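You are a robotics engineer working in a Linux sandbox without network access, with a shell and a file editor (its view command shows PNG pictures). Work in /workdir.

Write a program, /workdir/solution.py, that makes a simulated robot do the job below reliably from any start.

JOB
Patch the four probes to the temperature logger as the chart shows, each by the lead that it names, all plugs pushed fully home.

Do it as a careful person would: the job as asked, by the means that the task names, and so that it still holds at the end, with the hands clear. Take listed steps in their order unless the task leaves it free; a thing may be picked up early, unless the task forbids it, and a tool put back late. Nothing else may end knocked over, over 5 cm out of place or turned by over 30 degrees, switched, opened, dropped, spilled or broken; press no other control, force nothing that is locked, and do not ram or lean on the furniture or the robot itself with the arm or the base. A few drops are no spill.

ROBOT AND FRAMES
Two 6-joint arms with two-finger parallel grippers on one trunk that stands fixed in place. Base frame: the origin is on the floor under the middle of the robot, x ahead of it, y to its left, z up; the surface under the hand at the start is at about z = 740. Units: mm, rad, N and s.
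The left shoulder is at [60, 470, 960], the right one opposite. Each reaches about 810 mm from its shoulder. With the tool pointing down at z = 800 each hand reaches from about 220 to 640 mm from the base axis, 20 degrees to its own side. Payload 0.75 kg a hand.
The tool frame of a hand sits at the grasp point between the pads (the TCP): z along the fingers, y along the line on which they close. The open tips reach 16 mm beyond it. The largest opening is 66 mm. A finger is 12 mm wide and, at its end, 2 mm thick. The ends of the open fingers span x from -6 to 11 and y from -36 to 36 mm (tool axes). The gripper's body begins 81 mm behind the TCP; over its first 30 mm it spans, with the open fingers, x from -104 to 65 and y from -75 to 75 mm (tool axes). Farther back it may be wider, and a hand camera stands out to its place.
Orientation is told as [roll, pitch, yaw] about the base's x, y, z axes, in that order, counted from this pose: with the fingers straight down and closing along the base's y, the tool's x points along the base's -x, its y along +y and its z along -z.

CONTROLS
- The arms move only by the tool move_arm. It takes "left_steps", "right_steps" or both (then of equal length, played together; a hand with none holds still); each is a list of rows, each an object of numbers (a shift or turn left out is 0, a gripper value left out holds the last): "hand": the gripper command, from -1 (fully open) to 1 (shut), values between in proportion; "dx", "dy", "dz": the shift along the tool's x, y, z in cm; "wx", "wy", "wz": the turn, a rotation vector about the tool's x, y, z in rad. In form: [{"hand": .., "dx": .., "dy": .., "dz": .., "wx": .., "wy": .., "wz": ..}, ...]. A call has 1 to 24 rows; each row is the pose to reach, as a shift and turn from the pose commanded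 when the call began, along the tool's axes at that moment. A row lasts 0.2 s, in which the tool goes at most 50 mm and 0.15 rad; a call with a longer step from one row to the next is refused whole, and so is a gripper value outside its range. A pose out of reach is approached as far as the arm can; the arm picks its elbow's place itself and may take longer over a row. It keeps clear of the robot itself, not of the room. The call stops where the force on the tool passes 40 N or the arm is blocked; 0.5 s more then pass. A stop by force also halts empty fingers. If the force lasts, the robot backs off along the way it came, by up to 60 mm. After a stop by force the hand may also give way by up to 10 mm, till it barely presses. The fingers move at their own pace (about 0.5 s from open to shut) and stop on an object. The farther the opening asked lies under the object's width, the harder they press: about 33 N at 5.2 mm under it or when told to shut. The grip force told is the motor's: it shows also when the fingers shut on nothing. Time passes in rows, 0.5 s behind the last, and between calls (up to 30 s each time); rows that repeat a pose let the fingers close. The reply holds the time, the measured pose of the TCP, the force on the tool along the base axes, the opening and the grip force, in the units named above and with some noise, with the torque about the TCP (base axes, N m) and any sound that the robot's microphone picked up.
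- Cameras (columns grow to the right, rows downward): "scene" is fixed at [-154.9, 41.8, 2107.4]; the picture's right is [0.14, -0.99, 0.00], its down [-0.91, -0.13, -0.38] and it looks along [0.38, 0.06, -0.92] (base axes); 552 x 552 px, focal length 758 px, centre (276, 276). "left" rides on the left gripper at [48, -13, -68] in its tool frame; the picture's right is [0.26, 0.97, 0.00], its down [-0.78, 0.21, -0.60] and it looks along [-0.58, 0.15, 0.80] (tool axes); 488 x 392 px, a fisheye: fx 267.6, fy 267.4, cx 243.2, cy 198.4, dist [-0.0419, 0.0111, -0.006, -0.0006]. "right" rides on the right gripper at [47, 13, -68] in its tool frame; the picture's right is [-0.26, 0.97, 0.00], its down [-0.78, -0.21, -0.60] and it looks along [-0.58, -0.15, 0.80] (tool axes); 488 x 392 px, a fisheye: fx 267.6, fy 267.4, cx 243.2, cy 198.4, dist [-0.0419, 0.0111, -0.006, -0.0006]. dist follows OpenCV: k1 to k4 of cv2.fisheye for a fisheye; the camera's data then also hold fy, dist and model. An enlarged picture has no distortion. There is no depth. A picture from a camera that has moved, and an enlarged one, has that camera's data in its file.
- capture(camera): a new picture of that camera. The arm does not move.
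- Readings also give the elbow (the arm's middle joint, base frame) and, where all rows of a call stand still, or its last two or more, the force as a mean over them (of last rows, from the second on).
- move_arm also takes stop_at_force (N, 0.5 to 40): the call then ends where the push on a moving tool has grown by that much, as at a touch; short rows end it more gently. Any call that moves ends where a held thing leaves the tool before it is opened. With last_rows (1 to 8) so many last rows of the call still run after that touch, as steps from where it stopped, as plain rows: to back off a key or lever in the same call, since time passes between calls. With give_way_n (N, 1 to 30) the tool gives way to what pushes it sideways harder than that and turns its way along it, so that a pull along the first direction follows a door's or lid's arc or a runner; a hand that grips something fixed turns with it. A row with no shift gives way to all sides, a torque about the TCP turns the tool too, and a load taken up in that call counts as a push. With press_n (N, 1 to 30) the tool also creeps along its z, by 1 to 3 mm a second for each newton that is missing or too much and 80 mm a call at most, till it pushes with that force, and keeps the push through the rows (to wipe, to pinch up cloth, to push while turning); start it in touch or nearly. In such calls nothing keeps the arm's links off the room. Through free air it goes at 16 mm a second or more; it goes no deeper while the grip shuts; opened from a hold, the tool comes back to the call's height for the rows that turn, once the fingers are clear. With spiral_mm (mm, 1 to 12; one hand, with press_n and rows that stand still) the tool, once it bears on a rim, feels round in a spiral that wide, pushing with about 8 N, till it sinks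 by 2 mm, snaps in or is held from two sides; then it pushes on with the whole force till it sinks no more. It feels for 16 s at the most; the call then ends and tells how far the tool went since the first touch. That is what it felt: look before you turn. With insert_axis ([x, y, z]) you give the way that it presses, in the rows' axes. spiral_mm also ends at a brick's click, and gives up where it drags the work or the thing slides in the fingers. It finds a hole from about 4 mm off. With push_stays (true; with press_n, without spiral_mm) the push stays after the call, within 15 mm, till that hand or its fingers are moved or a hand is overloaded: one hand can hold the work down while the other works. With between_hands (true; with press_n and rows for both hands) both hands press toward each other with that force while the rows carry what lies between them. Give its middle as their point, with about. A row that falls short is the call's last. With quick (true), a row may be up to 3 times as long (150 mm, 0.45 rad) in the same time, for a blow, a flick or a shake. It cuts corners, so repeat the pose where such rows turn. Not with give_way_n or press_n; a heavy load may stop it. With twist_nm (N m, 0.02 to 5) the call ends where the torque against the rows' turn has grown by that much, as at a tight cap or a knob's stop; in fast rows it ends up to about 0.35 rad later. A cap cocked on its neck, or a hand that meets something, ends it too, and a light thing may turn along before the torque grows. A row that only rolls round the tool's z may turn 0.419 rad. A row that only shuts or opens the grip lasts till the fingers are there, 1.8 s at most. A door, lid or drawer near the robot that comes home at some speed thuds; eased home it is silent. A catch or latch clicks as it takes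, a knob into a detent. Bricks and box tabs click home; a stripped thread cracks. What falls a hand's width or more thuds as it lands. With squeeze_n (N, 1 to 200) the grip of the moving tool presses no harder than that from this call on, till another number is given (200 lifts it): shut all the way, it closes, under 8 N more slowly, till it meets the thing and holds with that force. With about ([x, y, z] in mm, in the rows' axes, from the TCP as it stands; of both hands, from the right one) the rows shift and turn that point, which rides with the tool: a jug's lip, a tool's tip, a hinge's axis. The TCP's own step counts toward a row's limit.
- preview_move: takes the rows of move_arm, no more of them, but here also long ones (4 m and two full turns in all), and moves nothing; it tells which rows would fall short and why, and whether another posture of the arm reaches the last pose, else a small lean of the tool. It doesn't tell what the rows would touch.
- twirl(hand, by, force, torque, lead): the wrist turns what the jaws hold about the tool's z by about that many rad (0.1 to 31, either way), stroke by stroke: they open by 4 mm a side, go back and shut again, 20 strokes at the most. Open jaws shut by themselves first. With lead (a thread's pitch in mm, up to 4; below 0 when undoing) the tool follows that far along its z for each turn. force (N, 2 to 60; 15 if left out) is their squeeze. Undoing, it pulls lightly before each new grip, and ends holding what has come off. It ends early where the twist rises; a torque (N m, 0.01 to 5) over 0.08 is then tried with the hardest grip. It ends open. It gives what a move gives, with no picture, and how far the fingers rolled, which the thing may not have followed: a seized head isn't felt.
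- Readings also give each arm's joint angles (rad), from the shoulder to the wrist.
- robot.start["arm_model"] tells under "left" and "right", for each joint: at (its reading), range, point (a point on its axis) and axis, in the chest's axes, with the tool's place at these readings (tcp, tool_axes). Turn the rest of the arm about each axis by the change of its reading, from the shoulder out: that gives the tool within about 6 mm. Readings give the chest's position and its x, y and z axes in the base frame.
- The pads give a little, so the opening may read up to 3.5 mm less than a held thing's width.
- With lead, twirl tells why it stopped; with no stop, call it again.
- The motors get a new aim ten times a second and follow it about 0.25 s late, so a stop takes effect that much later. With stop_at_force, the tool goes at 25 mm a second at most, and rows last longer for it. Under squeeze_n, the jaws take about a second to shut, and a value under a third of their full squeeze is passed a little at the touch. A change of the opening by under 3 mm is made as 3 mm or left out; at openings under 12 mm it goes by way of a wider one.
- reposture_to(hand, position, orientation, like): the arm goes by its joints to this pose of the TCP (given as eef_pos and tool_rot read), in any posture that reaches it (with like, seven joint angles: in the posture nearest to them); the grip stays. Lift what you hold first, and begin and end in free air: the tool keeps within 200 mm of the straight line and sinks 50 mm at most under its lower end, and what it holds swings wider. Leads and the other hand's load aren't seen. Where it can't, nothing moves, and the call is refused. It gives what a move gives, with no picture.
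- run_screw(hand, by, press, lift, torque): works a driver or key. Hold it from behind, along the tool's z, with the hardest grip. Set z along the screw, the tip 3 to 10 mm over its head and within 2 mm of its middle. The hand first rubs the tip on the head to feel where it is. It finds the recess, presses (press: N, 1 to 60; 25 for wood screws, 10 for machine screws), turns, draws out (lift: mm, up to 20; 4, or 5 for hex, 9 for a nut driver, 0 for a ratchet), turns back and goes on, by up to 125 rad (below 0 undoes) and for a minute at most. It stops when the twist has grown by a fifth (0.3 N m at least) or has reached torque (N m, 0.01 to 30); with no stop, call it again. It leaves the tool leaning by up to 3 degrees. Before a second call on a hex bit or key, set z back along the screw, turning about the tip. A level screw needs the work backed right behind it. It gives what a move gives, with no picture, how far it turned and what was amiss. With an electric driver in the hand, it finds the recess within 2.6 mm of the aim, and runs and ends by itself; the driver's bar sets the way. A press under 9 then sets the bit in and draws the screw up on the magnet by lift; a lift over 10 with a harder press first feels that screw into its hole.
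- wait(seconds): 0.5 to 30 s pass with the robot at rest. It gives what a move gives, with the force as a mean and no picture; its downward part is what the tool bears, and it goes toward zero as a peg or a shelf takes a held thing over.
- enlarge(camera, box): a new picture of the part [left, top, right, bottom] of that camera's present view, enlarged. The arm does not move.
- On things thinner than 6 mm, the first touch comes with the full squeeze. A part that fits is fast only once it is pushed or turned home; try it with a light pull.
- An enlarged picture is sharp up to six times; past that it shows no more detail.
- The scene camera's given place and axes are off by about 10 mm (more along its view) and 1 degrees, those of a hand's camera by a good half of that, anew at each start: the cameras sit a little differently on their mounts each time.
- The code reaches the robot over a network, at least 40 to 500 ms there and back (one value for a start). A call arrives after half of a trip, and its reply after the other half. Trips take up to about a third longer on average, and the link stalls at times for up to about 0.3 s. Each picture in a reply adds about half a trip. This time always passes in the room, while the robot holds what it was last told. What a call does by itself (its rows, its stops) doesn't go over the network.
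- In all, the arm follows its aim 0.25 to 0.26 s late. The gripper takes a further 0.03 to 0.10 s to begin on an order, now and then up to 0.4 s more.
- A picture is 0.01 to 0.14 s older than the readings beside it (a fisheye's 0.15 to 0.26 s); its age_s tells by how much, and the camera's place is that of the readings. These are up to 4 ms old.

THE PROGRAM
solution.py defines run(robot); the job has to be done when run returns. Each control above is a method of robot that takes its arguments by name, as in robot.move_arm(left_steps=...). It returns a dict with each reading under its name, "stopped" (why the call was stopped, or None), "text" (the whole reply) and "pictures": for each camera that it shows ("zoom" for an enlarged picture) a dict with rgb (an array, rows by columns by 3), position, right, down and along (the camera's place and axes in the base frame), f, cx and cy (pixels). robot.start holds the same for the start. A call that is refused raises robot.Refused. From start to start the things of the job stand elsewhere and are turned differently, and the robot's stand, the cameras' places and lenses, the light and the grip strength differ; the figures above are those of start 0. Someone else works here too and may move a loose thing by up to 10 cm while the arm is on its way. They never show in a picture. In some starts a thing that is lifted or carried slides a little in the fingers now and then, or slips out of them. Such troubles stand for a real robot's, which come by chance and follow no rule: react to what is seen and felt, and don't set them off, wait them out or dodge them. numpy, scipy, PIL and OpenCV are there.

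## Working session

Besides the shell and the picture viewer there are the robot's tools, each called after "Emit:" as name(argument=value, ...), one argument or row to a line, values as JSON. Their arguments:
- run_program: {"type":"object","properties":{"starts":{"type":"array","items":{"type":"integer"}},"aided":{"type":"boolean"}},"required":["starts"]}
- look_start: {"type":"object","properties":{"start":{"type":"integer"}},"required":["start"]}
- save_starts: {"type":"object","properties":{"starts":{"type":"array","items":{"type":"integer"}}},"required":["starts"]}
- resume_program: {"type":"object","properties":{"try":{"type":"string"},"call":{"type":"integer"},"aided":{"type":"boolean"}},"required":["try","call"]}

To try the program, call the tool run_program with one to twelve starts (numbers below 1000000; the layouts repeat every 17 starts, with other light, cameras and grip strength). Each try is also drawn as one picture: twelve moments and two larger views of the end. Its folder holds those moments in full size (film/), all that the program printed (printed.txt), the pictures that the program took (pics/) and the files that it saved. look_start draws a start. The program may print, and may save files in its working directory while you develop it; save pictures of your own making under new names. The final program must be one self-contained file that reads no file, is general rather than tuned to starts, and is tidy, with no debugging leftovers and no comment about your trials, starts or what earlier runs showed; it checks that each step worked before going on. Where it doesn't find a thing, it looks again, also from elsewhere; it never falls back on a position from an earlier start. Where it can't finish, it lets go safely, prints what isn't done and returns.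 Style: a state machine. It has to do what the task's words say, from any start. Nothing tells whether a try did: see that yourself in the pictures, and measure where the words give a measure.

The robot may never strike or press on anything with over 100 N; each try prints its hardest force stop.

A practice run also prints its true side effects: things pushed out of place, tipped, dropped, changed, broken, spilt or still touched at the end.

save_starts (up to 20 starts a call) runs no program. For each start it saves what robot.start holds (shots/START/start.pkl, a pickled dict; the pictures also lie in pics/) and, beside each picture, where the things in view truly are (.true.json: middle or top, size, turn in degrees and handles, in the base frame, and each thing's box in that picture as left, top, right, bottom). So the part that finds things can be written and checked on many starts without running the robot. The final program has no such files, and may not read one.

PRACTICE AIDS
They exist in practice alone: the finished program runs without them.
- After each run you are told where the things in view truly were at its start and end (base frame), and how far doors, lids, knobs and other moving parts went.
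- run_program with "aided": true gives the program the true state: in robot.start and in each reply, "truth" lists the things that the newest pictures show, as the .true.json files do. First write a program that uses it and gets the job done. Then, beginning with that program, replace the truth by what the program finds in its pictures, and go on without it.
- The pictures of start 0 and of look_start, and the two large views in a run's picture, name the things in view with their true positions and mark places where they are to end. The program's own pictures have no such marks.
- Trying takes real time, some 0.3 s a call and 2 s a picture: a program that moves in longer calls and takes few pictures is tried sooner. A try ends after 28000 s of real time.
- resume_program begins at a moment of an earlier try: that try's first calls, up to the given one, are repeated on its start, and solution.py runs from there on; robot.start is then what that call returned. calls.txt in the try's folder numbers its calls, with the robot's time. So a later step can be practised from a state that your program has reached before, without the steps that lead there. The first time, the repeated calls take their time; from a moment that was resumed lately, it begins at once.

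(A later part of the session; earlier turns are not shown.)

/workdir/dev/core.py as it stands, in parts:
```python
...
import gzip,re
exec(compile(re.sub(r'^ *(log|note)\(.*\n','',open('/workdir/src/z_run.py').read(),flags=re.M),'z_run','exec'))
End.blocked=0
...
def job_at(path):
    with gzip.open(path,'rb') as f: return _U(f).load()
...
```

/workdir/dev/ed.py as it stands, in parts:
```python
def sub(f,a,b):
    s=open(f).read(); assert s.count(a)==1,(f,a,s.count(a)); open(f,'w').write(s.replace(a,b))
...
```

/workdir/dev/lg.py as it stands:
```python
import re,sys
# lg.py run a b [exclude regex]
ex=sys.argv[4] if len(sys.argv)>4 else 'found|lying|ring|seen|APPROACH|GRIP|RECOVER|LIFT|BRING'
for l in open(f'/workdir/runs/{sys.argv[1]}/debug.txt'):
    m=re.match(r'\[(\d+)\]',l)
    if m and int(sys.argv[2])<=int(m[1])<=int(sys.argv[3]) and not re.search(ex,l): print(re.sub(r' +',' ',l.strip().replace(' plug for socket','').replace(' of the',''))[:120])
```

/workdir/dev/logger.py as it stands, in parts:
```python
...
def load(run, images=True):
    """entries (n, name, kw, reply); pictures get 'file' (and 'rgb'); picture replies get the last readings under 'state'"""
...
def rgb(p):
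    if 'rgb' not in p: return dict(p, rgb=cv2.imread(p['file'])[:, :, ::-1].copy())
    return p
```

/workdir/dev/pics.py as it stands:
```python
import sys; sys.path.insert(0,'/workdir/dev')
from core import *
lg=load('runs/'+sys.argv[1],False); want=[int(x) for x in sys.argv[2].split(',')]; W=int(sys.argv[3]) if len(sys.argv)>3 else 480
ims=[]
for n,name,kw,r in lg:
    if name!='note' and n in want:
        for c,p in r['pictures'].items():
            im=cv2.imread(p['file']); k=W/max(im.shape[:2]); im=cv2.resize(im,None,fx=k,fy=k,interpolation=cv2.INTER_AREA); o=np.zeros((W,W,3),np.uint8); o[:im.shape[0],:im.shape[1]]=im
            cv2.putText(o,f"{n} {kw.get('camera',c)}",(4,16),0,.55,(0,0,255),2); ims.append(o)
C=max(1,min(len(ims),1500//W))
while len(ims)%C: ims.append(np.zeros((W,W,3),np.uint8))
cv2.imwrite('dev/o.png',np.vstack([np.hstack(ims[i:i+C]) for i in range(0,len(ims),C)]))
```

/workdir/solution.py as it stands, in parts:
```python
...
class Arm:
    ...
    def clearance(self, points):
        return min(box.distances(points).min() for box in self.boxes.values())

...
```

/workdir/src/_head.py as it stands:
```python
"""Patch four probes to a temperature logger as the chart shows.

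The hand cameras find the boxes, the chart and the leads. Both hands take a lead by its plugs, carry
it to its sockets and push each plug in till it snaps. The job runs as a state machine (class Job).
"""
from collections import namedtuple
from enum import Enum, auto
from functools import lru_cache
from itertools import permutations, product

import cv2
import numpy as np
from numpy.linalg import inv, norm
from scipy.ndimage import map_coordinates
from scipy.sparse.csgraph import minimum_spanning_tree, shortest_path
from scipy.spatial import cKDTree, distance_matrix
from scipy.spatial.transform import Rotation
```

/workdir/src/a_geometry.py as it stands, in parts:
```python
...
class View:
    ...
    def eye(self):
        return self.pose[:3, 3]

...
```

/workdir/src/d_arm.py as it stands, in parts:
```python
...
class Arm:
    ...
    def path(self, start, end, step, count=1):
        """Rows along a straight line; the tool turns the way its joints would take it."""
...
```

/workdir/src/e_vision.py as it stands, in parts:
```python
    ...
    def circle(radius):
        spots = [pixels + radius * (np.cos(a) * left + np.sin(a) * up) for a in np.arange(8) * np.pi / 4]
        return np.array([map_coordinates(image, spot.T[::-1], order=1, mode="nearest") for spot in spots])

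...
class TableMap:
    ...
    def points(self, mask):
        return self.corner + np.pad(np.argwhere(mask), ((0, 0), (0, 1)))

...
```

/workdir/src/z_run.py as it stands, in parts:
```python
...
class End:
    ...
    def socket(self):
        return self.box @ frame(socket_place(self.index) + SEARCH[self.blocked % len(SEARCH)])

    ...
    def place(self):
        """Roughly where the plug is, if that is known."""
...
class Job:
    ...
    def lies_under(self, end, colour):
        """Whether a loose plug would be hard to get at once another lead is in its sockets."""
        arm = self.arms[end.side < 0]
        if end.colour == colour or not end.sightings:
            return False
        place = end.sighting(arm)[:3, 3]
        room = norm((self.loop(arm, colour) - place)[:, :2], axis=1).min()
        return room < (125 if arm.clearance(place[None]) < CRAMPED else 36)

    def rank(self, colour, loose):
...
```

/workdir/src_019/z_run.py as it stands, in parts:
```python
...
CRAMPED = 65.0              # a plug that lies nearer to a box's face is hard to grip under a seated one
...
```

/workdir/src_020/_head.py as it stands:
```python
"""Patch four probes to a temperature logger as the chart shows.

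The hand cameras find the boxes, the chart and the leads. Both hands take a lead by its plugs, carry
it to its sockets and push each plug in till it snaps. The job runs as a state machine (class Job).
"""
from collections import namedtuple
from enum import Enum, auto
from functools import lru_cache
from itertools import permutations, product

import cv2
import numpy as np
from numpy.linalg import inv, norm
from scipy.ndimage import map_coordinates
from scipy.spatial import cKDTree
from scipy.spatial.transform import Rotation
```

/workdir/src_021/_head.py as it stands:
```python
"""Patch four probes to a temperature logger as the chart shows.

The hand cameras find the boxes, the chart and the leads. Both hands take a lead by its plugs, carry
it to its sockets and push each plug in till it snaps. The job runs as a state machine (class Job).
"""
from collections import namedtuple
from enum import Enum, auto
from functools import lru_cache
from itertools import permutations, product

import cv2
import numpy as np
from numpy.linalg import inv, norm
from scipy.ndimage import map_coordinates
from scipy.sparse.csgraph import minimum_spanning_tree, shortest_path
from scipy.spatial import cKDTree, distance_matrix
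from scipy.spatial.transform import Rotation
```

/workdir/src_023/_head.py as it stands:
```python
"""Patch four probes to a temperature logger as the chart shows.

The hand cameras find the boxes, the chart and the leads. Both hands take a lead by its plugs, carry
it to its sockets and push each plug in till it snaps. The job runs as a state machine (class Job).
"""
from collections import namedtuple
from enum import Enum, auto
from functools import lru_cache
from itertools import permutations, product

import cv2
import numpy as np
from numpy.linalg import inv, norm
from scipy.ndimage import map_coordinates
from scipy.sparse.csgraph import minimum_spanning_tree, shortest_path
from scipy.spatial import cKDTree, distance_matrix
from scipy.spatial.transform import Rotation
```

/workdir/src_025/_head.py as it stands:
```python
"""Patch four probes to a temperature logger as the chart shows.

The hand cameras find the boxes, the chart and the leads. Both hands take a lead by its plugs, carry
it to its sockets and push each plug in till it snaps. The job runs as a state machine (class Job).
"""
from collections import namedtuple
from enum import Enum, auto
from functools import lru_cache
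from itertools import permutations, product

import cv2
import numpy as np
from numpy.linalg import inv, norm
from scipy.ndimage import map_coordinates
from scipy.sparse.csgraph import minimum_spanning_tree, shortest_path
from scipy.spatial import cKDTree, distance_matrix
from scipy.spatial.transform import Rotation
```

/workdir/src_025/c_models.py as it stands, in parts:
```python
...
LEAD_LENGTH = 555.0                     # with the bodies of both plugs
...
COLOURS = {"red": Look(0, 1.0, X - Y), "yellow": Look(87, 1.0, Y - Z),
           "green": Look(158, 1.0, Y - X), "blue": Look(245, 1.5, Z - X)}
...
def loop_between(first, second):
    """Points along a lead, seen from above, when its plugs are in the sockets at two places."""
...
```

```bash
cd /workdir; cp -r src src_026; n=$(grep 'was stopped' runs/026_start1020/debug.txt | head -1 | sed 's/\[\([0-9]*\)\].*/\1/'); python3 dev/lg.py 026_start1020 $((n-22)) $((n+25)) 'found|ranks' | cut -c1-200 | sed 's/array//g'; echo; grep -n -B12 -A8 'passed its limit' runs/026_start1014/debug.txt | grep -v found | cut -c1-200 | sed 's/np.float64//g;s/the [a-z]* plug for socket//'
```

```text
[156] press 10.0 (16, 0, 0) [12.2 -2.2 -0.6] [-24.6 -14.4 0.5] snap None
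[157] press 12.18 (0, 0, 0) [12.2 -0.8 -0.8] [-3.5 -4.3 -3.8] None None
[158] held [-4.7 -0.6 15.1] [-2.4 4.2 20.5] -0.04 12.9
[158] ring [-0. -0.9 -0.2] 0.77 13
[158] tip [12.1 -1.2 -0.5] [-0.1 -0.7 -0.4] F [-3.5 -4.3 -3.8]
[158] bias right [-2.3 -1. 2.9]
[158] RELEASE the red 1 logger
[161] BRING None
[161] SURVEY None
[166] seen [('y', 1, ([423., 374., 754.])), ('y', -1, ([ 495., -142., 766.])), ('b', 1, ([324., 408., 754
[166] APPROACH None
[169] lying [ 476.1 -151.6 736.6] [ 1.5 -1. -71.1]
[169] grip [-6.4 -0.6 1.3] [ 14.3 28.6 -15.5] 30.83 10.62 42.55
[172] lying [ 471.6 -136.3 747.2] [ 3.3 -2.5 -69.3]
[173] GRIP the yellow 3 logger
[174] lying [ 469.5 -138.3 747.4] [ 3.5 -1.9 -68.8]
[177] lying [ 467.5 -139.1 747.3] [ 3.2 -1.7 -68.5]
[177] off [ -0. 2. -17.3]
[178] SETBACK a move was stopped (stopped in row 3 (right hand): the force on the tool passed its limit at 40 N (the rea
[178] RECOVER the yellow 3 logger
[181] LIFT None
[181] room 85
[181] BRING None
[181] SURVEY None
[186] seen [('y', 1, ([422., 374., 754.])), ('y', -1, ([ 495., -142., 766.])), ('b', 1, ([324., 408., 754
[186] APPROACH None
[189] lying [ 476. -151.7 736.8] [ 1.3 -1.1 -71. ]
[189] grip [ 2.5 0.4 -1.9] [180. -11.5 -22.9] 26.39 13.08 42.66
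[190] GRIP the yellow 3 logger
[191] lying [ 470.8 -149.1 741.5] [ 0.5 -2.3 -70.2]
[194] lying [ 470. -148.4 742.8] [ 0.2 -2.1 -69.9]
[194] off [ 1.2 1.9 -16.2]
[195] pre [-0. -1.1 -2.7] [-6. -3.9 4.7]
[197] at [-0.3 -1.5 -1.4] [-5.4 -4.1 5.5]
[198] gap 12.9
[200] slid 12.9 [7.8 2. 0. ]
[201] held [-7.2 -0.7 17.4] [ 4.1 3.4 -26.6] 0.03 12.9
[201] LAY_DOWN the yellow 3 logger
[203] laid [ 387.3 -166.2 744.6] [-5.9 -4. 17. ]
```

```bash
cd /workdir && cat > dev/stops.py <<'EOF'
import sys; sys.path.insert(0,'/workdir/dev')
from core import *
for d in sorted(sum((glob.glob(f'runs/{r}*') for r in sys.argv[1].split(',')),[])):
    for n,name,kw,r in load(d,False):
        if name=='move_arm' and r.get('stopped'):
            st=max((int(f.split('/')[-1].split('_')[0]),f.split('/')[-1]) for f in glob.glob(d+'/states/*') if int(f.split('/')[-1].split('_')[0])<n)[1]
            print(d[5:],n,st,list(kw),len(list(kw.values())[0]),r['stopped'][:110])
EOF
python3 dev/stops.py 026; python3 dev/pics.py 026_start1020 168,172,177 480
```

```text
026_start1014 211 203_grip.pkl ['left_steps'] 2 stopped in row 1 (left hand): the force on the tool passed its limit at 45 N (the readings are from after the 
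026_start1020 178 173_grip.pkl ['right_steps'] 3 stopped in row 3 (right hand): the force on the tool passed its limit at 40 N (the readings are from after the
```

View /workdir/dev/o.png

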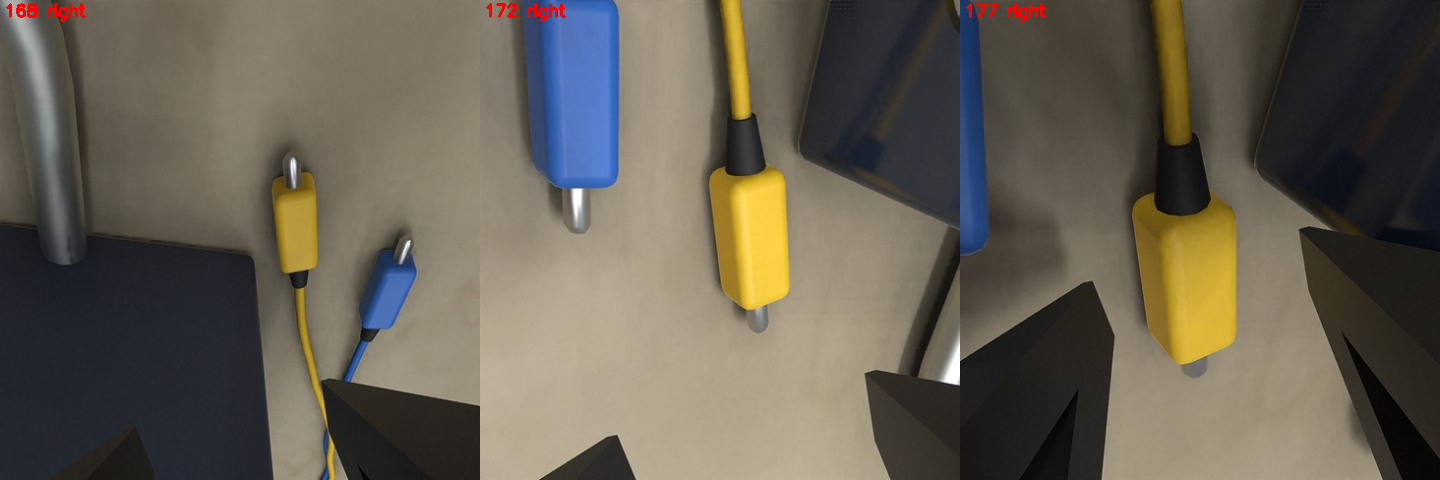

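```bash
cd /workdir && n=$(grep 'INSPECT' runs/026_start1015/debug.txt | head -1 | sed 's/\[\([0-9]*\)\].*/\1/'); python3 dev/lg.py 026_start1015 $n 2000 'found|ranks|held|ring|lying|off |room|LIFT' | awk '/press/{n++; if(n%4!=1 && $0!~/snap/) next} !/press/{n=0} {print}' | cut -c1-130 | sed 's/array//g' | head -90; grep -h 'inspect the' runs/026_*/debug.txt | awk '{print $NF}' | sort -n | head -20 | cut -c1-5 | tr '\n' ' '
```

```text
[404] BRING None
[404] SURVEY None
[404] INSPECT None
[406] inspect the yellow 1 probe box 8.53
[406] REGRIP the yellow 1 probe box
[411] PUSH the yellow 1 probe box
[412] press 10.0 (1, 0, 0) [7.6 0.1 0. ] [-12.2 4.7 5.3] None None
[416] press 10.0 (13, 0, 0) [9.4 0.7 0.1] [-22.6 3.9 4.2] None None
[420] press 10.0 (20, 0, -7) [ 9.6 0.9 -0.2] [-27.5 3.3 11. ] None None
[424] press 10.0 (24, 0, -7) [10. 1.2 -0. ] [-28.3 1. 11.5] None None
[428] press 11.0 (0, 0, 0) [10.9 0.5 0.5] [-1.4 0.3 0.8] None None
[429] tip [ 9.2 -0.7 0.8] [ 0.2 -0.8 -0.5] F [-1.4 0.3 0.8]
[429] bias left [-2.4 0.5 3. ]
[429] SETBACK the yellow 1 probe box did not go home
[429] RECOVER the yellow 1 probe box
[430] press 4.19 (-2, 0, 0) [ 7.7 -0.9 0.6] [16. -5.7 -7.3] None None
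[434] BRING None
[436] ALIGN the yellow 1 probe box
[438] tip [-24.7 -6.5 4.8] [-0.8 -0.1 -0.3] F [-0.1 -0.6 2.9]
[440] tip [-14.1 1. 0.4] [-0.3 0.1 0.1] F [-6.4 2.6 0.7]
[442] tip [-7.8 2. 1.2] [ 0.8 -0.1 0.4] F [-5.7 3.1 3. ]
[444] tip [-4.3 -2.4 -0.2] [-0.3 -0.2 0.2] F [-5.2 1.8 1.5]
[446] tip [-2.6 -0.9 -0. ] [-0.2 -0.4 -0.2] F [-4.1 1.9 1.8]
[446] PUSH the yellow 1 probe box
[447] press 3.0 (1, 0, 0) [ 2. -0.4 0.3] [-8.2 3. 4.5] None None
[451] press 8.89 (13, 0, 0) [9.8 0.1 0.1] [-19.7 2.8 0.6] snap None
[453] tip [ 9.6 -0.1 -0.1] [ 0. 0.2 -0.2] F [ 0.4 -1.8 3.3]
[453] bias left [-2.1 0.4 2.9]
[453] RELEASE the yellow 1 probe box
[456] BRING None
[456] SURVEY None
[456] INSPECT None
[458] inspect the yellow 1 probe box 10.04
[460] inspect the red 2 probe box 10.02
[462] inspect the blue 3 probe box 9.79
[464] inspect the green 4 probe box 10.07
[467] inspect the red 1 logger 9.89
[469] inspect the green 2 logger 10.1
[471] inspect the yellow 3 logger None
[473] inspect the blue 4 logger 9.97
[474] SURVEY None
[479] seen [('y', -1, ([386., 47., 760.]))]
[479] APPROACH None
[482] grip [-1.9 1.4 3.8] [-165.7 22.9 -15.5] 30.2 39.83 167.61
[483] GRIP the yellow 3 logger
[488] pre [-0.7 -2.4 -1.1] [-2.6 -7.4 2.1]
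[490] at [ 0.2 -0.9 1.4] [ 0.8 2.8 -0.8]
[491] gap 0.0
[491] SETBACK the fingers did not close on the yellow 3 logger alone
[491] RECOVER the yellow 3 logger
[494] BRING None
[494] SURVEY None
[499] seen [('y', -1, ([390., 50., 760.]))]
[499] APPROACH None
[502] grip [-2.5 0. -0.2] [ -0. 0. -22.9] 25.0 5.09 165.75
[506] GRIP the yellow 3 logger
[511] at [-0.5 -1.7 -1.1] [-5.8 -9.6 5. ]
[512] gap 13.0
[515] BRING the yellow 3 logger
[517] ALIGN the yellow 3 logger
[519] tip [-24.4 5.4 5.4] [0.7 0.2 0.3] F [-0.2 0.5 2. ]
[521] tip [-15.9 -0.8 2.8] [ 1. -0.8 0.4] F [1.4 1.5 2.1]
[523] tip [-10. -3.2 -2.2] [-0.6 0.3 -0.3] F [-5.7 -5.4 2.6]
[525] tip [-4.1 1. 1. ] [ 0. -0.9 -0.1] F [-6. -4.8 2.5]
[527] tip [-2.5 0.6 0.1] [ 0.4 -0.2 0.4] F [-6. -5.1 1.7]
[527] PUSH the yellow 3 logger
[528] press 3.0 (1, 0, 0) [ 2.4 -0.1 -0.4] [-8.6 -5.4 3.7] None None
[532] press 9.46 (13, 0, 0) [ 6.9 0.5 -0.5] [-18.9 -3.6 4.9] None None
[533] press 9.86 (16, 0, 0) [10.3 0.5 -0.3] [-19.9 -2.6 0.2] snap None
[535] tip [10. -0.1 -0.7] [ 0.3 0.2 -0. ] F [-3.1 -2. 0.5]
[535] bias right [-2.4 -0.4 2.5]
[535] RELEASE the yellow 3 logger
[538] BRING None
[538] SURVEY None
[538] INSPECT None
[540] inspect the yellow 1 probe box 9.96
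[542] inspect the red 2 probe box 10.04
[544] inspect the blue 3 probe box 9.87
[546] inspect the green 4 probe box 10.08
[549] inspect the red 1 logger 9.91
[551] inspect the green 2 logger 10.03
[553] inspect the yellow 3 logger 10.06
[555] inspect the blue 4 logger 9.93
[556] FINISH None
None 8.53 9.39 9.41 9.47 9.58 9.59 9.59 9.62 9.63 9.64 9.67 9.67 9.67 9.69 9.71 9.72 9.72 9.74 9.75 
```

```bash
cd /workdir && cat dev/heard.py | head -20; python3 dev/heard.py 026 2>&1 | grep -v snap | head -20; python3 dev/lg.py 026_start1015 270 404 'found|held|ring|lying|off |press|tip |bias' | cut -c1-170 | sed 's/array//g'
```

```text
import sys,glob; sys.path.insert(0,'/workdir/dev')
from logger import load
for d in sorted(glob.glob(f'/workdir/runs/{sys.argv[1]}*')):
    states=[(int(l.split(']')[0][1:]),l.split('] ')[1].strip()) for l in open(d+'/debug.txt') if l.split('] ')[-1][:3].isupper() and 'SETBACK' not in l and l[0]=='[']
    for n,name,kw,r in load(d,False):
        if name!='note' and (r.get('heard') and 'snap' not in str(r['heard']) or r.get('stopped')):
            print(d[14:],n,r.get('heard'),(r.get('stopped') or '')[:70],'|',[s for k,s in states if k<n][-1][:60])
026_start1014 211 None stopped in row 1 (left hand): the force on the tool passed its limit a | GRIP the green plug for socket 4 of the probe box
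026_start1015 220 pop  | DRAG the blue plug for socket 4 of the logger
026_start1015 432 pop  | RECOVER the yellow plug for socket 1 of the probe box
026_start1020 178 None stopped in row 3 (right hand): the force on the tool passed its limit  | GRIP the yellow plug for socket 3 of the logger
[272] at [ 0.3 0. -3.6] [ 1.7 -4.6 12. ]
[273] gap 12.8
[275] APPROACH the red 2 probe box
[278] grip [-2.5 0. -3.9] [ -0. 0. -22.9] 25.0 0.0 170.58
[279] GRIP the red 1 logger
[284] at [-0.6 0.3 -2. ] [-0.5 2.2 7.3]
[285] gap 13.0
[287] LIFT the red 1 logger
[287] room 85
[288] BRING the red 1 logger
[291] ALIGN the red 2 probe box
[297] PUSH the red 2 probe box
[304] RELEASE the red 2 probe box
[307] BRING None
[309] ALIGN the red 1 logger
[319] PUSH the red 1 logger
[328] RELEASE the red 1 logger
[331] BRING None
[331] SURVEY None
[336] seen [('g', 1, ([465., 401., 760.])), ('g', -1, ([ 357., -134., 755.]))]
[336] ranks [('g', 0, 0, 1, 0, 0)]
[336] APPROACH None
[339] grip [-2.5 0. -3.9] [ -0. 0. -22.9] 25.0 0.0 143.51
[340] GRIP the green 4 probe box
[345] at [ 0.9 -0.6 -3.1] [-0.8 -3. 9.5]
[346] gap 13.0
[348] APPROACH the green 4 probe box
[351] grip [-2.5 0. -3.9] [ -0. 0. -22.9] 25.0 0.0 191.65
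[352] GRIP the green 2 logger
[357] at [ 1. 0.7 -3.3] [3.1 2.9 6.4]
[358] gap 13.0
[360] LIFT the green 2 logger
[360] room 85
[361] BRING the green 2 logger
[364] ALIGN the green 4 probe box
[372] PUSH the green 4 probe box
[379] RELEASE the green 4 probe box
[382] BRING None
[384] ALIGN the green 2 logger
[394] PUSH the green 2 logger
[401] RELEASE the green 2 logger
[404] BRING None
[404] SURVEY None
[404] INSPECT None
```

```bash
cd /workdir && python3 dev/lg.py 026_start1015 41 230 'found|held|ring|lying|off |press|tip |bias|LIFT|room|BRING|RECOVER|GRIP|APPROACH|ALIGN|PUSH|at .|pre ' | cut -c1-210 | sed 's/array//g'; python3 dev/pics.py 026_start1015 196,197,198,199,200,201,202,203,204,205,206,207,208,209,210,211,212,213,214,215,216,217,218,219,224,225,226,227 370
```

```text
[41] SURVEY None
[46] seen [('y', 1, ([416., 335., 760.])), ('y', -1, ([ 426., -209., 755.])), ('r', 1, ([378., 227., 760.
[46] ranks [('b', 0, 0, 1, 0, 2), ('r', 0, 0, 1, 0, 0), ('g', 0, 0, 1, 2, 0), ('y', 0, 0, 1, 0, 0)]
[49] grip [-2.5 0. -3.9] [ -0. 0. -22.9] 25.0 0.0 141.13
[56] gap 13.0
[61] grip [-2.5 0. -3.9] [ -0. 0. -22.9] 25.0 0.0 119.67
[68] gap 13.0
[90] RELEASE the yellow 1 probe box
[113] RELEASE the yellow 3 logger
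[116] SURVEY None
[121] seen [('r', 1, ([377., 228., 760.])), ('r', -1, ([ 391., -314., 755.])), ('b', 1, ([539., 366., 760
[121] ranks [('b', 0, 0, 1, 0, 0), ('r', 0, 0, 1, 0, 0), ('g', 0, 0, 1, 1, 0)]
[124] grip [-6.5 0.4 0.7] [ 0. -28.6 -15.5] 28.36 7.08 81.07
[135] gap 15.8
[136] SETBACK the fingers did not close on the blue 3 probe box alone
[139] SURVEY None
[144] seen [('r', 1, ([378., 228., 760.])), ('r', -1, ([ 391., -315., 755.])), ('b', 1, ([541., 366., 760
[144] ranks [('b', 0, 0, 1, 0, 0), ('r', 0, 0, 1, 0, 0), ('g', 0, 0, 1, 1, 0)]
[147] grip [-6.5 -0.1 0.1] [-14.3 -22.9 -15.5] 30.2 9.05 80.71
[156] gap 12.8
[161] grip [ 1.4 0.4 -1.6] [ 14.3 11.5 -22.9] 23.86 5.71 82.07
[163] SETBACK the yellow cord lies over the blue 4 logger
[188] RELEASE the blue 3 probe box
[191] SURVEY None
[196] seen [('r', 1, ([377., 228., 760.])), ('r', -1, ([ 391., -314., 755.])), ('b', -1, ([ 467., -158., 
[196] ranks [('b', 0, 0, 0, 0, 0), ('r', 0, 0, 1, 1, 0), ('g', 0, 0, 1, 2, 0)]
[199] SETBACK the yellow cord lies over the blue 4 logger
[202] SURVEY None
[207] seen [('r', 1, ([378., 228., 760.])), ('r', -1, ([ 391., -314., 755.])), ('b', -1, ([ 467., -158., 
[207] ranks [('b', 0, 0, 0, 0, 0), ('r', 0, 0, 1, 1, 0), ('g', 0, 0, 1, 2, 0)]
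[207] DRAG the blue 4 logger
[211] down 6 [ 1.1 -0.7 7.2] [-7.2 8.4 1.3]
[212] down 4 [ 0.8 -0.2 1.9] [ 2.2 -2.9 3.8]
[213] down 2 [ 0.8 -0.2 1.9] [ 6.7 -7.1 1.5]
[214] down 0 [ 0.8 -0.2 1.9] [ 4.8 -5.8 3.4]
[215] down -2 [ 0.4 -0.2 1.9] [-8.1 10.9 6.4]
[216] cord gap 2.9
[220] SURVEY the blue 4 logger
[225] seen [('r', 1, ([378., 228., 760.])), ('r', -1, ([ 391., -314., 755.])), ('b', -1, ([445., -71., 75
[225] ranks [('b', 0, 0, 0, 0, 0), ('r', 0, 0, 1, 1, 0), ('g', 0, 0, 1, 2, 1)]
[228] grip [-2.5 0.3 -2.9] [ -0. 5.7 -22.9] 25.7 0.61 98.49
```

View /workdir/dev/o.png

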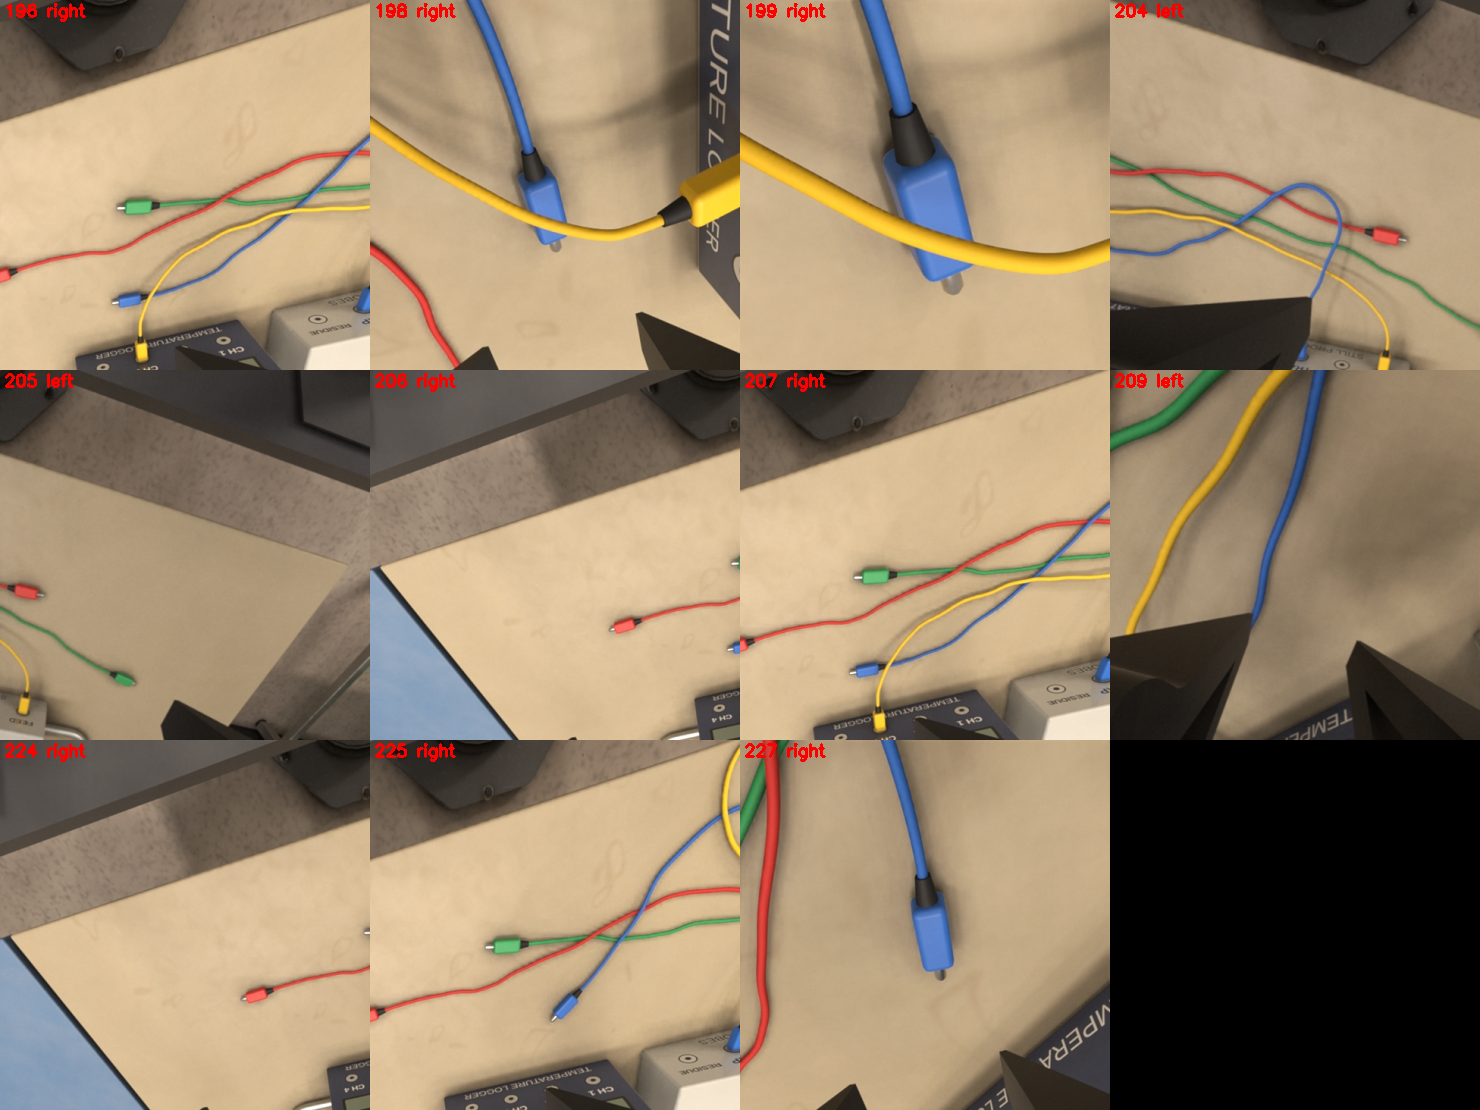

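```bash
cd /workdir && cat > dev/t42.py <<'EOF'
import sys; sys.path.insert(0,'/workdir/dev')
from core import *
def loop2(first, second, st=40, ex=0.8):
    angles = np.linspace(0, np.pi, 60)
    across, out = np.sign(np.cos(angles)) * np.abs(np.cos(angles)) ** ex, np.abs(np.sin(angles)) ** ex
    loops = [(first + second + np.outer(across, first - second)) / 2 - np.outer(out*depth+st, X) for depth in range(20, 280, 5)]
    l=min(loops, key=lambda loop: abs(norm(np.diff(loop, axis=0), axis=1).sum() +2*st- LEAD_LENGTH))
    return np.concatenate([first-np.outer(np.arange(0,st,8),X),l,second-np.outer(np.arange(0,st,8),X)])
res={}
ims=[]
for d in sorted(glob.glob('runs/026*')):
    fs=sorted(glob.glob(d+'/states/*_approach.pkl'),key=lambda s:int(s.split('/')[-1].split('_')[0]))
    jobs=[job_at(f) for f in fs[-4:]]
    job=next((j for j in jobs if sum(e.home for e in j.ends)==6),None)
    if job is None: continue
    for arm in job.arms:
        m=job.maps[arm]
        im=m.rgb[:,:,::-1].clip(0,255).astype(np.uint8).copy()
        for c in COLOURS:
            es=[e for e in job.ends if e.colour==c]
            if not all(e.home for e in es): continue
            s=[arm.boxes[e.pale].socket(e.index)[:3,3] for e in es]
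            pts=m.points(m.masks[c]); pts=pts[(pts[:,1]-arm.middle)*arm.side>0]; pts=pts[pts[:,0]<arm.face-30]
            if len(pts)<50: continue
            for nm,l in (('old',loop_between(*s)),('40',loop2(*s)),('55',loop2(*s,55)),('40,1',loop2(*s,40,1)),('55,1',loop2(*s,55,1))):
                # lift the model to the height it has near the sockets and project it onto the map's plane
                h=np.clip(1-(arm.face-l[:,0]-40)/90,0,1)*38+2-7
                q=l.copy(); q[:,2]=m.corner[2]+h; q=m.eye+(q-m.eye)*((m.corner[2]-m.eye[2])/(q[:,2]-m.eye[2]))[:,None]
                dist=cKDTree(q[:,:2]).query(pts[:,:2])[0]
                res.setdefault((c,nm),[]).append(np.percentile(dist,90))
                if nm in('old','40'):
                    for p in q: cv2.circle(im,tuple((p-m.corner)[1::-1].astype(int)),2,(255,255,255) if nm=='old' else (0,0,0),-1)
        if len(ims)<6: ims.append(im[::-1,::-1][100:480,60:560])
for k in sorted(res): print(k,len(res[k]),np.round(np.percentile(res[k],[50,90]),0))
cv2.imwrite('dev/o.png',np.vstack([np.hstack(ims[:3]),np.hstack(ims[3:6])]))
EOF
python3 dev/t42.py
```

```text
('blue', '40') 22 [20. 31.]
('blue', '40,1') 22 [17. 28.]
('blue', '55') 22 [22. 31.]
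('blue', '55,1') 22 [19. 29.]
('blue', 'old') 22 [15. 31.]
('green', '40') 16 [28. 50.]
('green', '40,1') 16 [32. 51.]
('green', '55') 16 [28. 50.]
('green', '55,1') 16 [31. 51.]
('green', 'old') 16 [31. 51.]
('red', '40') 16 [29. 85.]
('red', '40,1') 16 [35. 83.]
('red', '55') 16 [29. 87.]
('red', '55,1') 16 [32. 84.]
('red', 'old') 16 [32. 83.]
('yellow', '40') 18 [23. 51.]
('yellow', '40,1') 18 [14. 51.]
('yellow', '55') 18 [32. 62.]
('yellow', '55,1') 18 [23. 51.]
('yellow', 'old') 18 [14. 54.]Traceback (most recent call last):
  File "/workdir/dev/t42.py", line 35, in <module>
    cv2.imwrite('dev/o.png',np.vstack([np.hstack(ims[:3]),np.hstack(ims[3:6])]))
    ~~~~~~~~~~~^^^^^^^^^^^^^^^^^^^^^^^^^^^^^^^^^^^^^^^^^^^^^^^^^^^^^^^^^^^^^^^^^
cv2.error: OpenCV(4.12.0) /io/opencv/modules/imgcodecs/src/loadsave.cpp:1146: error: (-215:Assertion failed) !_img.empty() in function 'imwrite'
```

View /workdir/dev/o.png

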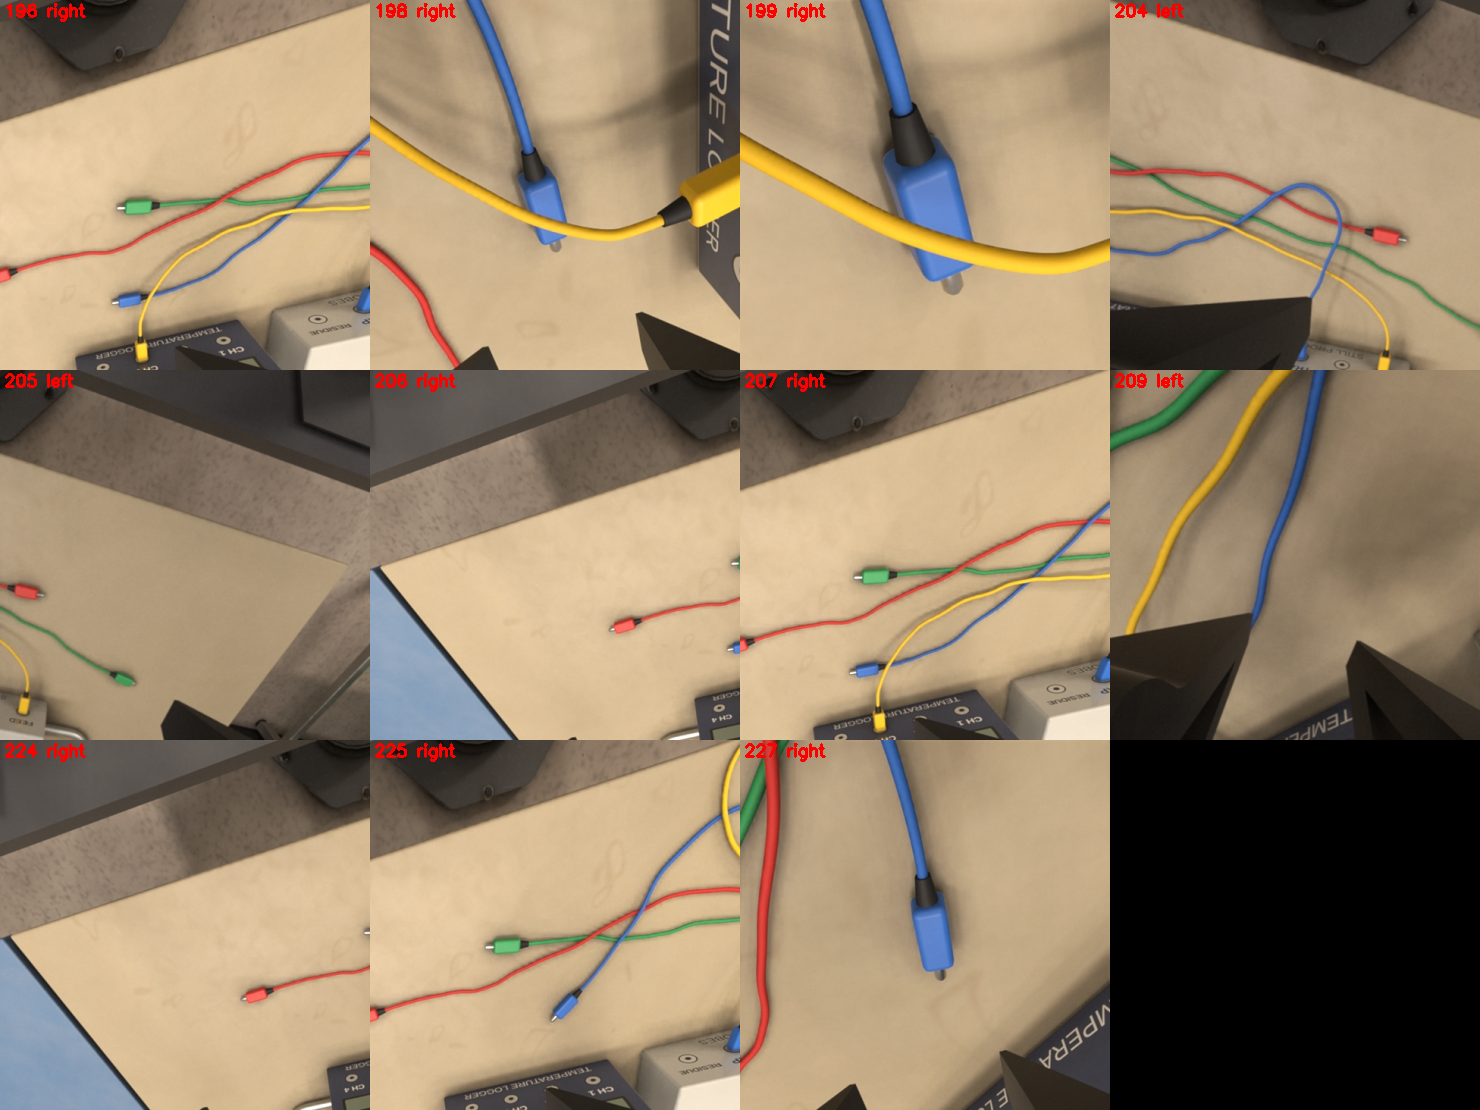

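```bash
cd /workdir && cat > /tmp/e3.py <<'EOF'
import sys; sys.path.insert(0,'/workdir/dev')
from ed import *
R='/workdir/src/z_run.py'
sub(R,'''        """Whether a loose plug would be hard to get at once another lead is in its sockets."""
''','''        """Whether a loose plug would be hard to get at once another lead is in; near a box the hand needs more room."""
''')
sub(R,'''        return room < (125 if arm.clearance(place[None]) < CRAMPED else 36)
''','''        return room < np.interp(arm.clearance(place[None]), (CRAMPED - 10, CRAMPED + 10, 2 * CRAMPED), (125, 55, 36))
''')
EOF
python3 /tmp/e3.py && python3 dev/build.py && awk 'length>120 && !/log\(/' solution.py; python3 dev/lg.py 026_start1033 41 2000 'found|held|ring|off |press|tip |bias|LIFT|room|BRING|RECOVER|GRIP|APPROACH|ALIGN|PUSH|at .|pre |SURVEY|lying|inspect' | cut -c1-250 | sed 's/array//g;s/, 7[0-9][0-9]\.//g' | head -70
```

```text
[41] socket the yellow 3 logger right 0.55 [-16. 11.7 -11.9] [-3. -1.8 2.6] 0.98 161
[43] socket the blue 4 logger right 0.2 [-13.2 11.7 -11. ] [-2.8 -1.8 1.1] 1.0 56
[49] seen [('y', 1, ([567., 514.])), ('y', -1, ([450., -30.])), ('r', 1, ([353., 409.])
[49] ranks [('b', 0, 0, 1, 0, 1), ('y', 0, 0, 1, 0, 2), ('r', 0, 0, 1, 0, 1), ('g', 0, 0, 1, 1, 0)]
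[52] grip [ 2.5 0. -3.9] [180. 0. -22.9] 25.0 12.0 167.0
[59] gap 12.9
[61] LAY_DOWN the yellow 3 logger
[63] laid [ 498.9 -137.3 746.3] [-3.7 -1.9 2. ]
[71] seen [('y', 1, ([536., 384.])), ('y', -1, ([ 521., -157.])), ('r', 1, ([353., 410.
[71] ranks [('b', 0, 0, 1, 0, 1), ('y', 0, 0, 1, 0, 2), ('r', 0, 0, 1, 0, 2), ('g', 0, 0, 1, 1, 0)]
[74] grip [-2.5 -0.3 -0.8] [ 0. -17.2 -22.9] 27.07 1.98 46.8
[83] gap 12.9
[85] slid 12.9 [ 8.1 -0.5 2.4]
[86] LAY_DOWN the yellow 1 probe box
[88] laid [447.3 439.6 746.8] [-10.3 -0.9 15.2]
[96] seen [('y', 1, ([449., 436.])), ('y', -1, ([ 516., -119.])), ('r', 1, ([353., 409.
[96] ranks [('b', 0, 0, 1, 0, 0), ('y', 0, 0, 1, 0, 2), ('r', 0, 0, 1, 0, 1), ('g', 0, 0, 1, 1, 0)]
[99] grip [-2.5 0. -0.2] [ -0. 0. -22.9] 25.0 4.1 146.22
[106] gap 12.9
[107] SETBACK the yellow cord lies over the blue 3 probe box
[115] seen [('y', 1, ([448., 437.])), ('y', -1, ([ 516., -118.])), ('r', 1, ([353., 409., 749
[115] ranks [('b', 0, 1, 1, 0, 0), ('y', 0, 0, 1, 0, 2), ('r', 0, 0, 1, 0, 1), ('g', 0, 0, 1, 1, 0)]
[119] SETBACK the blue 3 probe box is no longer where it was
[127] seen [('y', 1, ([448., 437.])), ('y', -1, ([ 516., -118.])), ('r', 1, ([353., 409., 749
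[127] ranks [('b', 0, 1, 1, 0, 0), ('y', 0, 0, 1, 0, 2), ('r', 0, 0, 1, 0, 1), ('g', 0, 0, 1, 1, 0)]
[131] SETBACK the blue 3 probe box is no longer where it was
[139] seen [('y', 1, ([448., 437.])), ('y', -1, ([ 516., -118.])), ('r', 1, ([353., 410., 749
[139] ranks [('b', 0, 1, 1, 0, 0), ('y', 0, 0, 1, 0, 2), ('r', 0, 0, 1, 0, 1), ('g', 0, 0, 1, 1, 0)]
[142] grip [-2.5 0. -3.9] [ -0. 0. -22.9] 25.0 0.0 233.58
[149] gap 12.9
[154] grip [-2.5 0. -3.9] [ -0. 0. -22.9] 25.0 0.0 233.44
[161] gap 12.9
[184] RELEASE the red 2 probe box
[188] LAY_DOWN the red 1 logger
[190] laid [377.2 -50.3 755.5] [1.5 2.8 1.5]
[198] seen [('y', 1, ([447., 437.])), ('y', -1, ([ 516., -118.])), ('r', -1, ([391., -64., 76
[198] ranks [('b', 0, 1, 1, 0, 0), ('y', 0, 0, 1, 1, 2), ('r', 0, 0, 0, 0, 1), ('g', 0, 0, 1, 2, 0)]
[201] grip [-2.5 0. -3.9] [ -0. 0. -22.9] 25.0 0.0 211.04
[208] gap 12.9
[229] RELEASE the red 1 logger
[237] seen [('y', 1, ([448., 437.])), ('y', -1, ([ 516., -118.])), ('b', 1, ([437., 317., 749
[237] ranks [('b', 0, 1, 1, 0, 0), ('y', 0, 0, 1, 0, 2), ('g', 0, 0, 1, 1, 0)]
[240] grip [-2.5 0. -3.9] [ -0. 0. -22.9] 25.0 0.3 112.27
[247] gap 13.3
[248] SETBACK the red cord lies over the green 4 probe box
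[256] seen [('y', 1, ([448., 438.])), ('y', -1, ([ 516., -117.])), ('b', 1, ([437., 318., 749
[256] ranks [('b', 0, 1, 1, 0, 0), ('y', 0, 0, 1, 0, 2), ('g', 0, 0, 1, 1, 0)]
[259] grip [ 1.5 0.3 -2.9] [ -0. 5.7 -22.9] 25.7 1.47 116.84
[266] gap 12.9
[268] LAY_DOWN the green 4 probe box
[270] laid [483.8 479.9 747.5] [ 0.5 -3.1 12.2]
[278] seen [('y', 1, ([448., 438.])), ('y', -1, ([ 516., -117.])), ('b', 1, ([437., 318., 749
[278] ranks [('b', 0, 1, 1, 0, 0), ('y', 0, 0, 1, 0, 1), ('g', 0, 0, 1, 1, 0)]
[281] grip [-2.5 0. -3.9] [ -0. 0. -22.9] 25.0 0.0 137.42
[288] gap 12.9
[293] grip [-2.4 -0.5 1.5] [ 14.3 22.9 -31.5] 30.2 8.28 94.6
[302] gap 12.9
[318] SETBACK the yellow 1 probe box does not line up with its socket
[338] RELEASE the yellow 1 probe box
[342] LAY_DOWN the yellow 3 logger
[344] laid [377.4 3.6 760.4] [ 2.8 7.2 -0.5]
[352] seen [('y', -1, ([390., -22.])), ('b', 1, ([440., 317.])), ('b', -1, ([ 417., -239., 76
[352] ranks [('b', 0, 1, 1, 1, 0), ('y', 0, 0, 0, 0, 1), ('g', 0, 0, 1, 1, 0)]
[355] grip [-2.6 0.2 -1.2] [ 0. 11.5 -31.5] 26.39 3.7 215.89
[364] gap 12.9
[388] RELEASE the yellow 3 logger
[396] seen [('b', 1, ([438., 317.])), ('b', -1, ([ 416., -238.])), ('g', 1, ([482., 477., 749
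[396] ranks [('b', 0, 0, 1, 1, 0), ('g', 0, 0, 1, 0, 0)]
[399] grip [-2.5 0. -3.9] [ -0. 0. -22.9] 25.0 0.0 107.67
[406] gap 12.9
```

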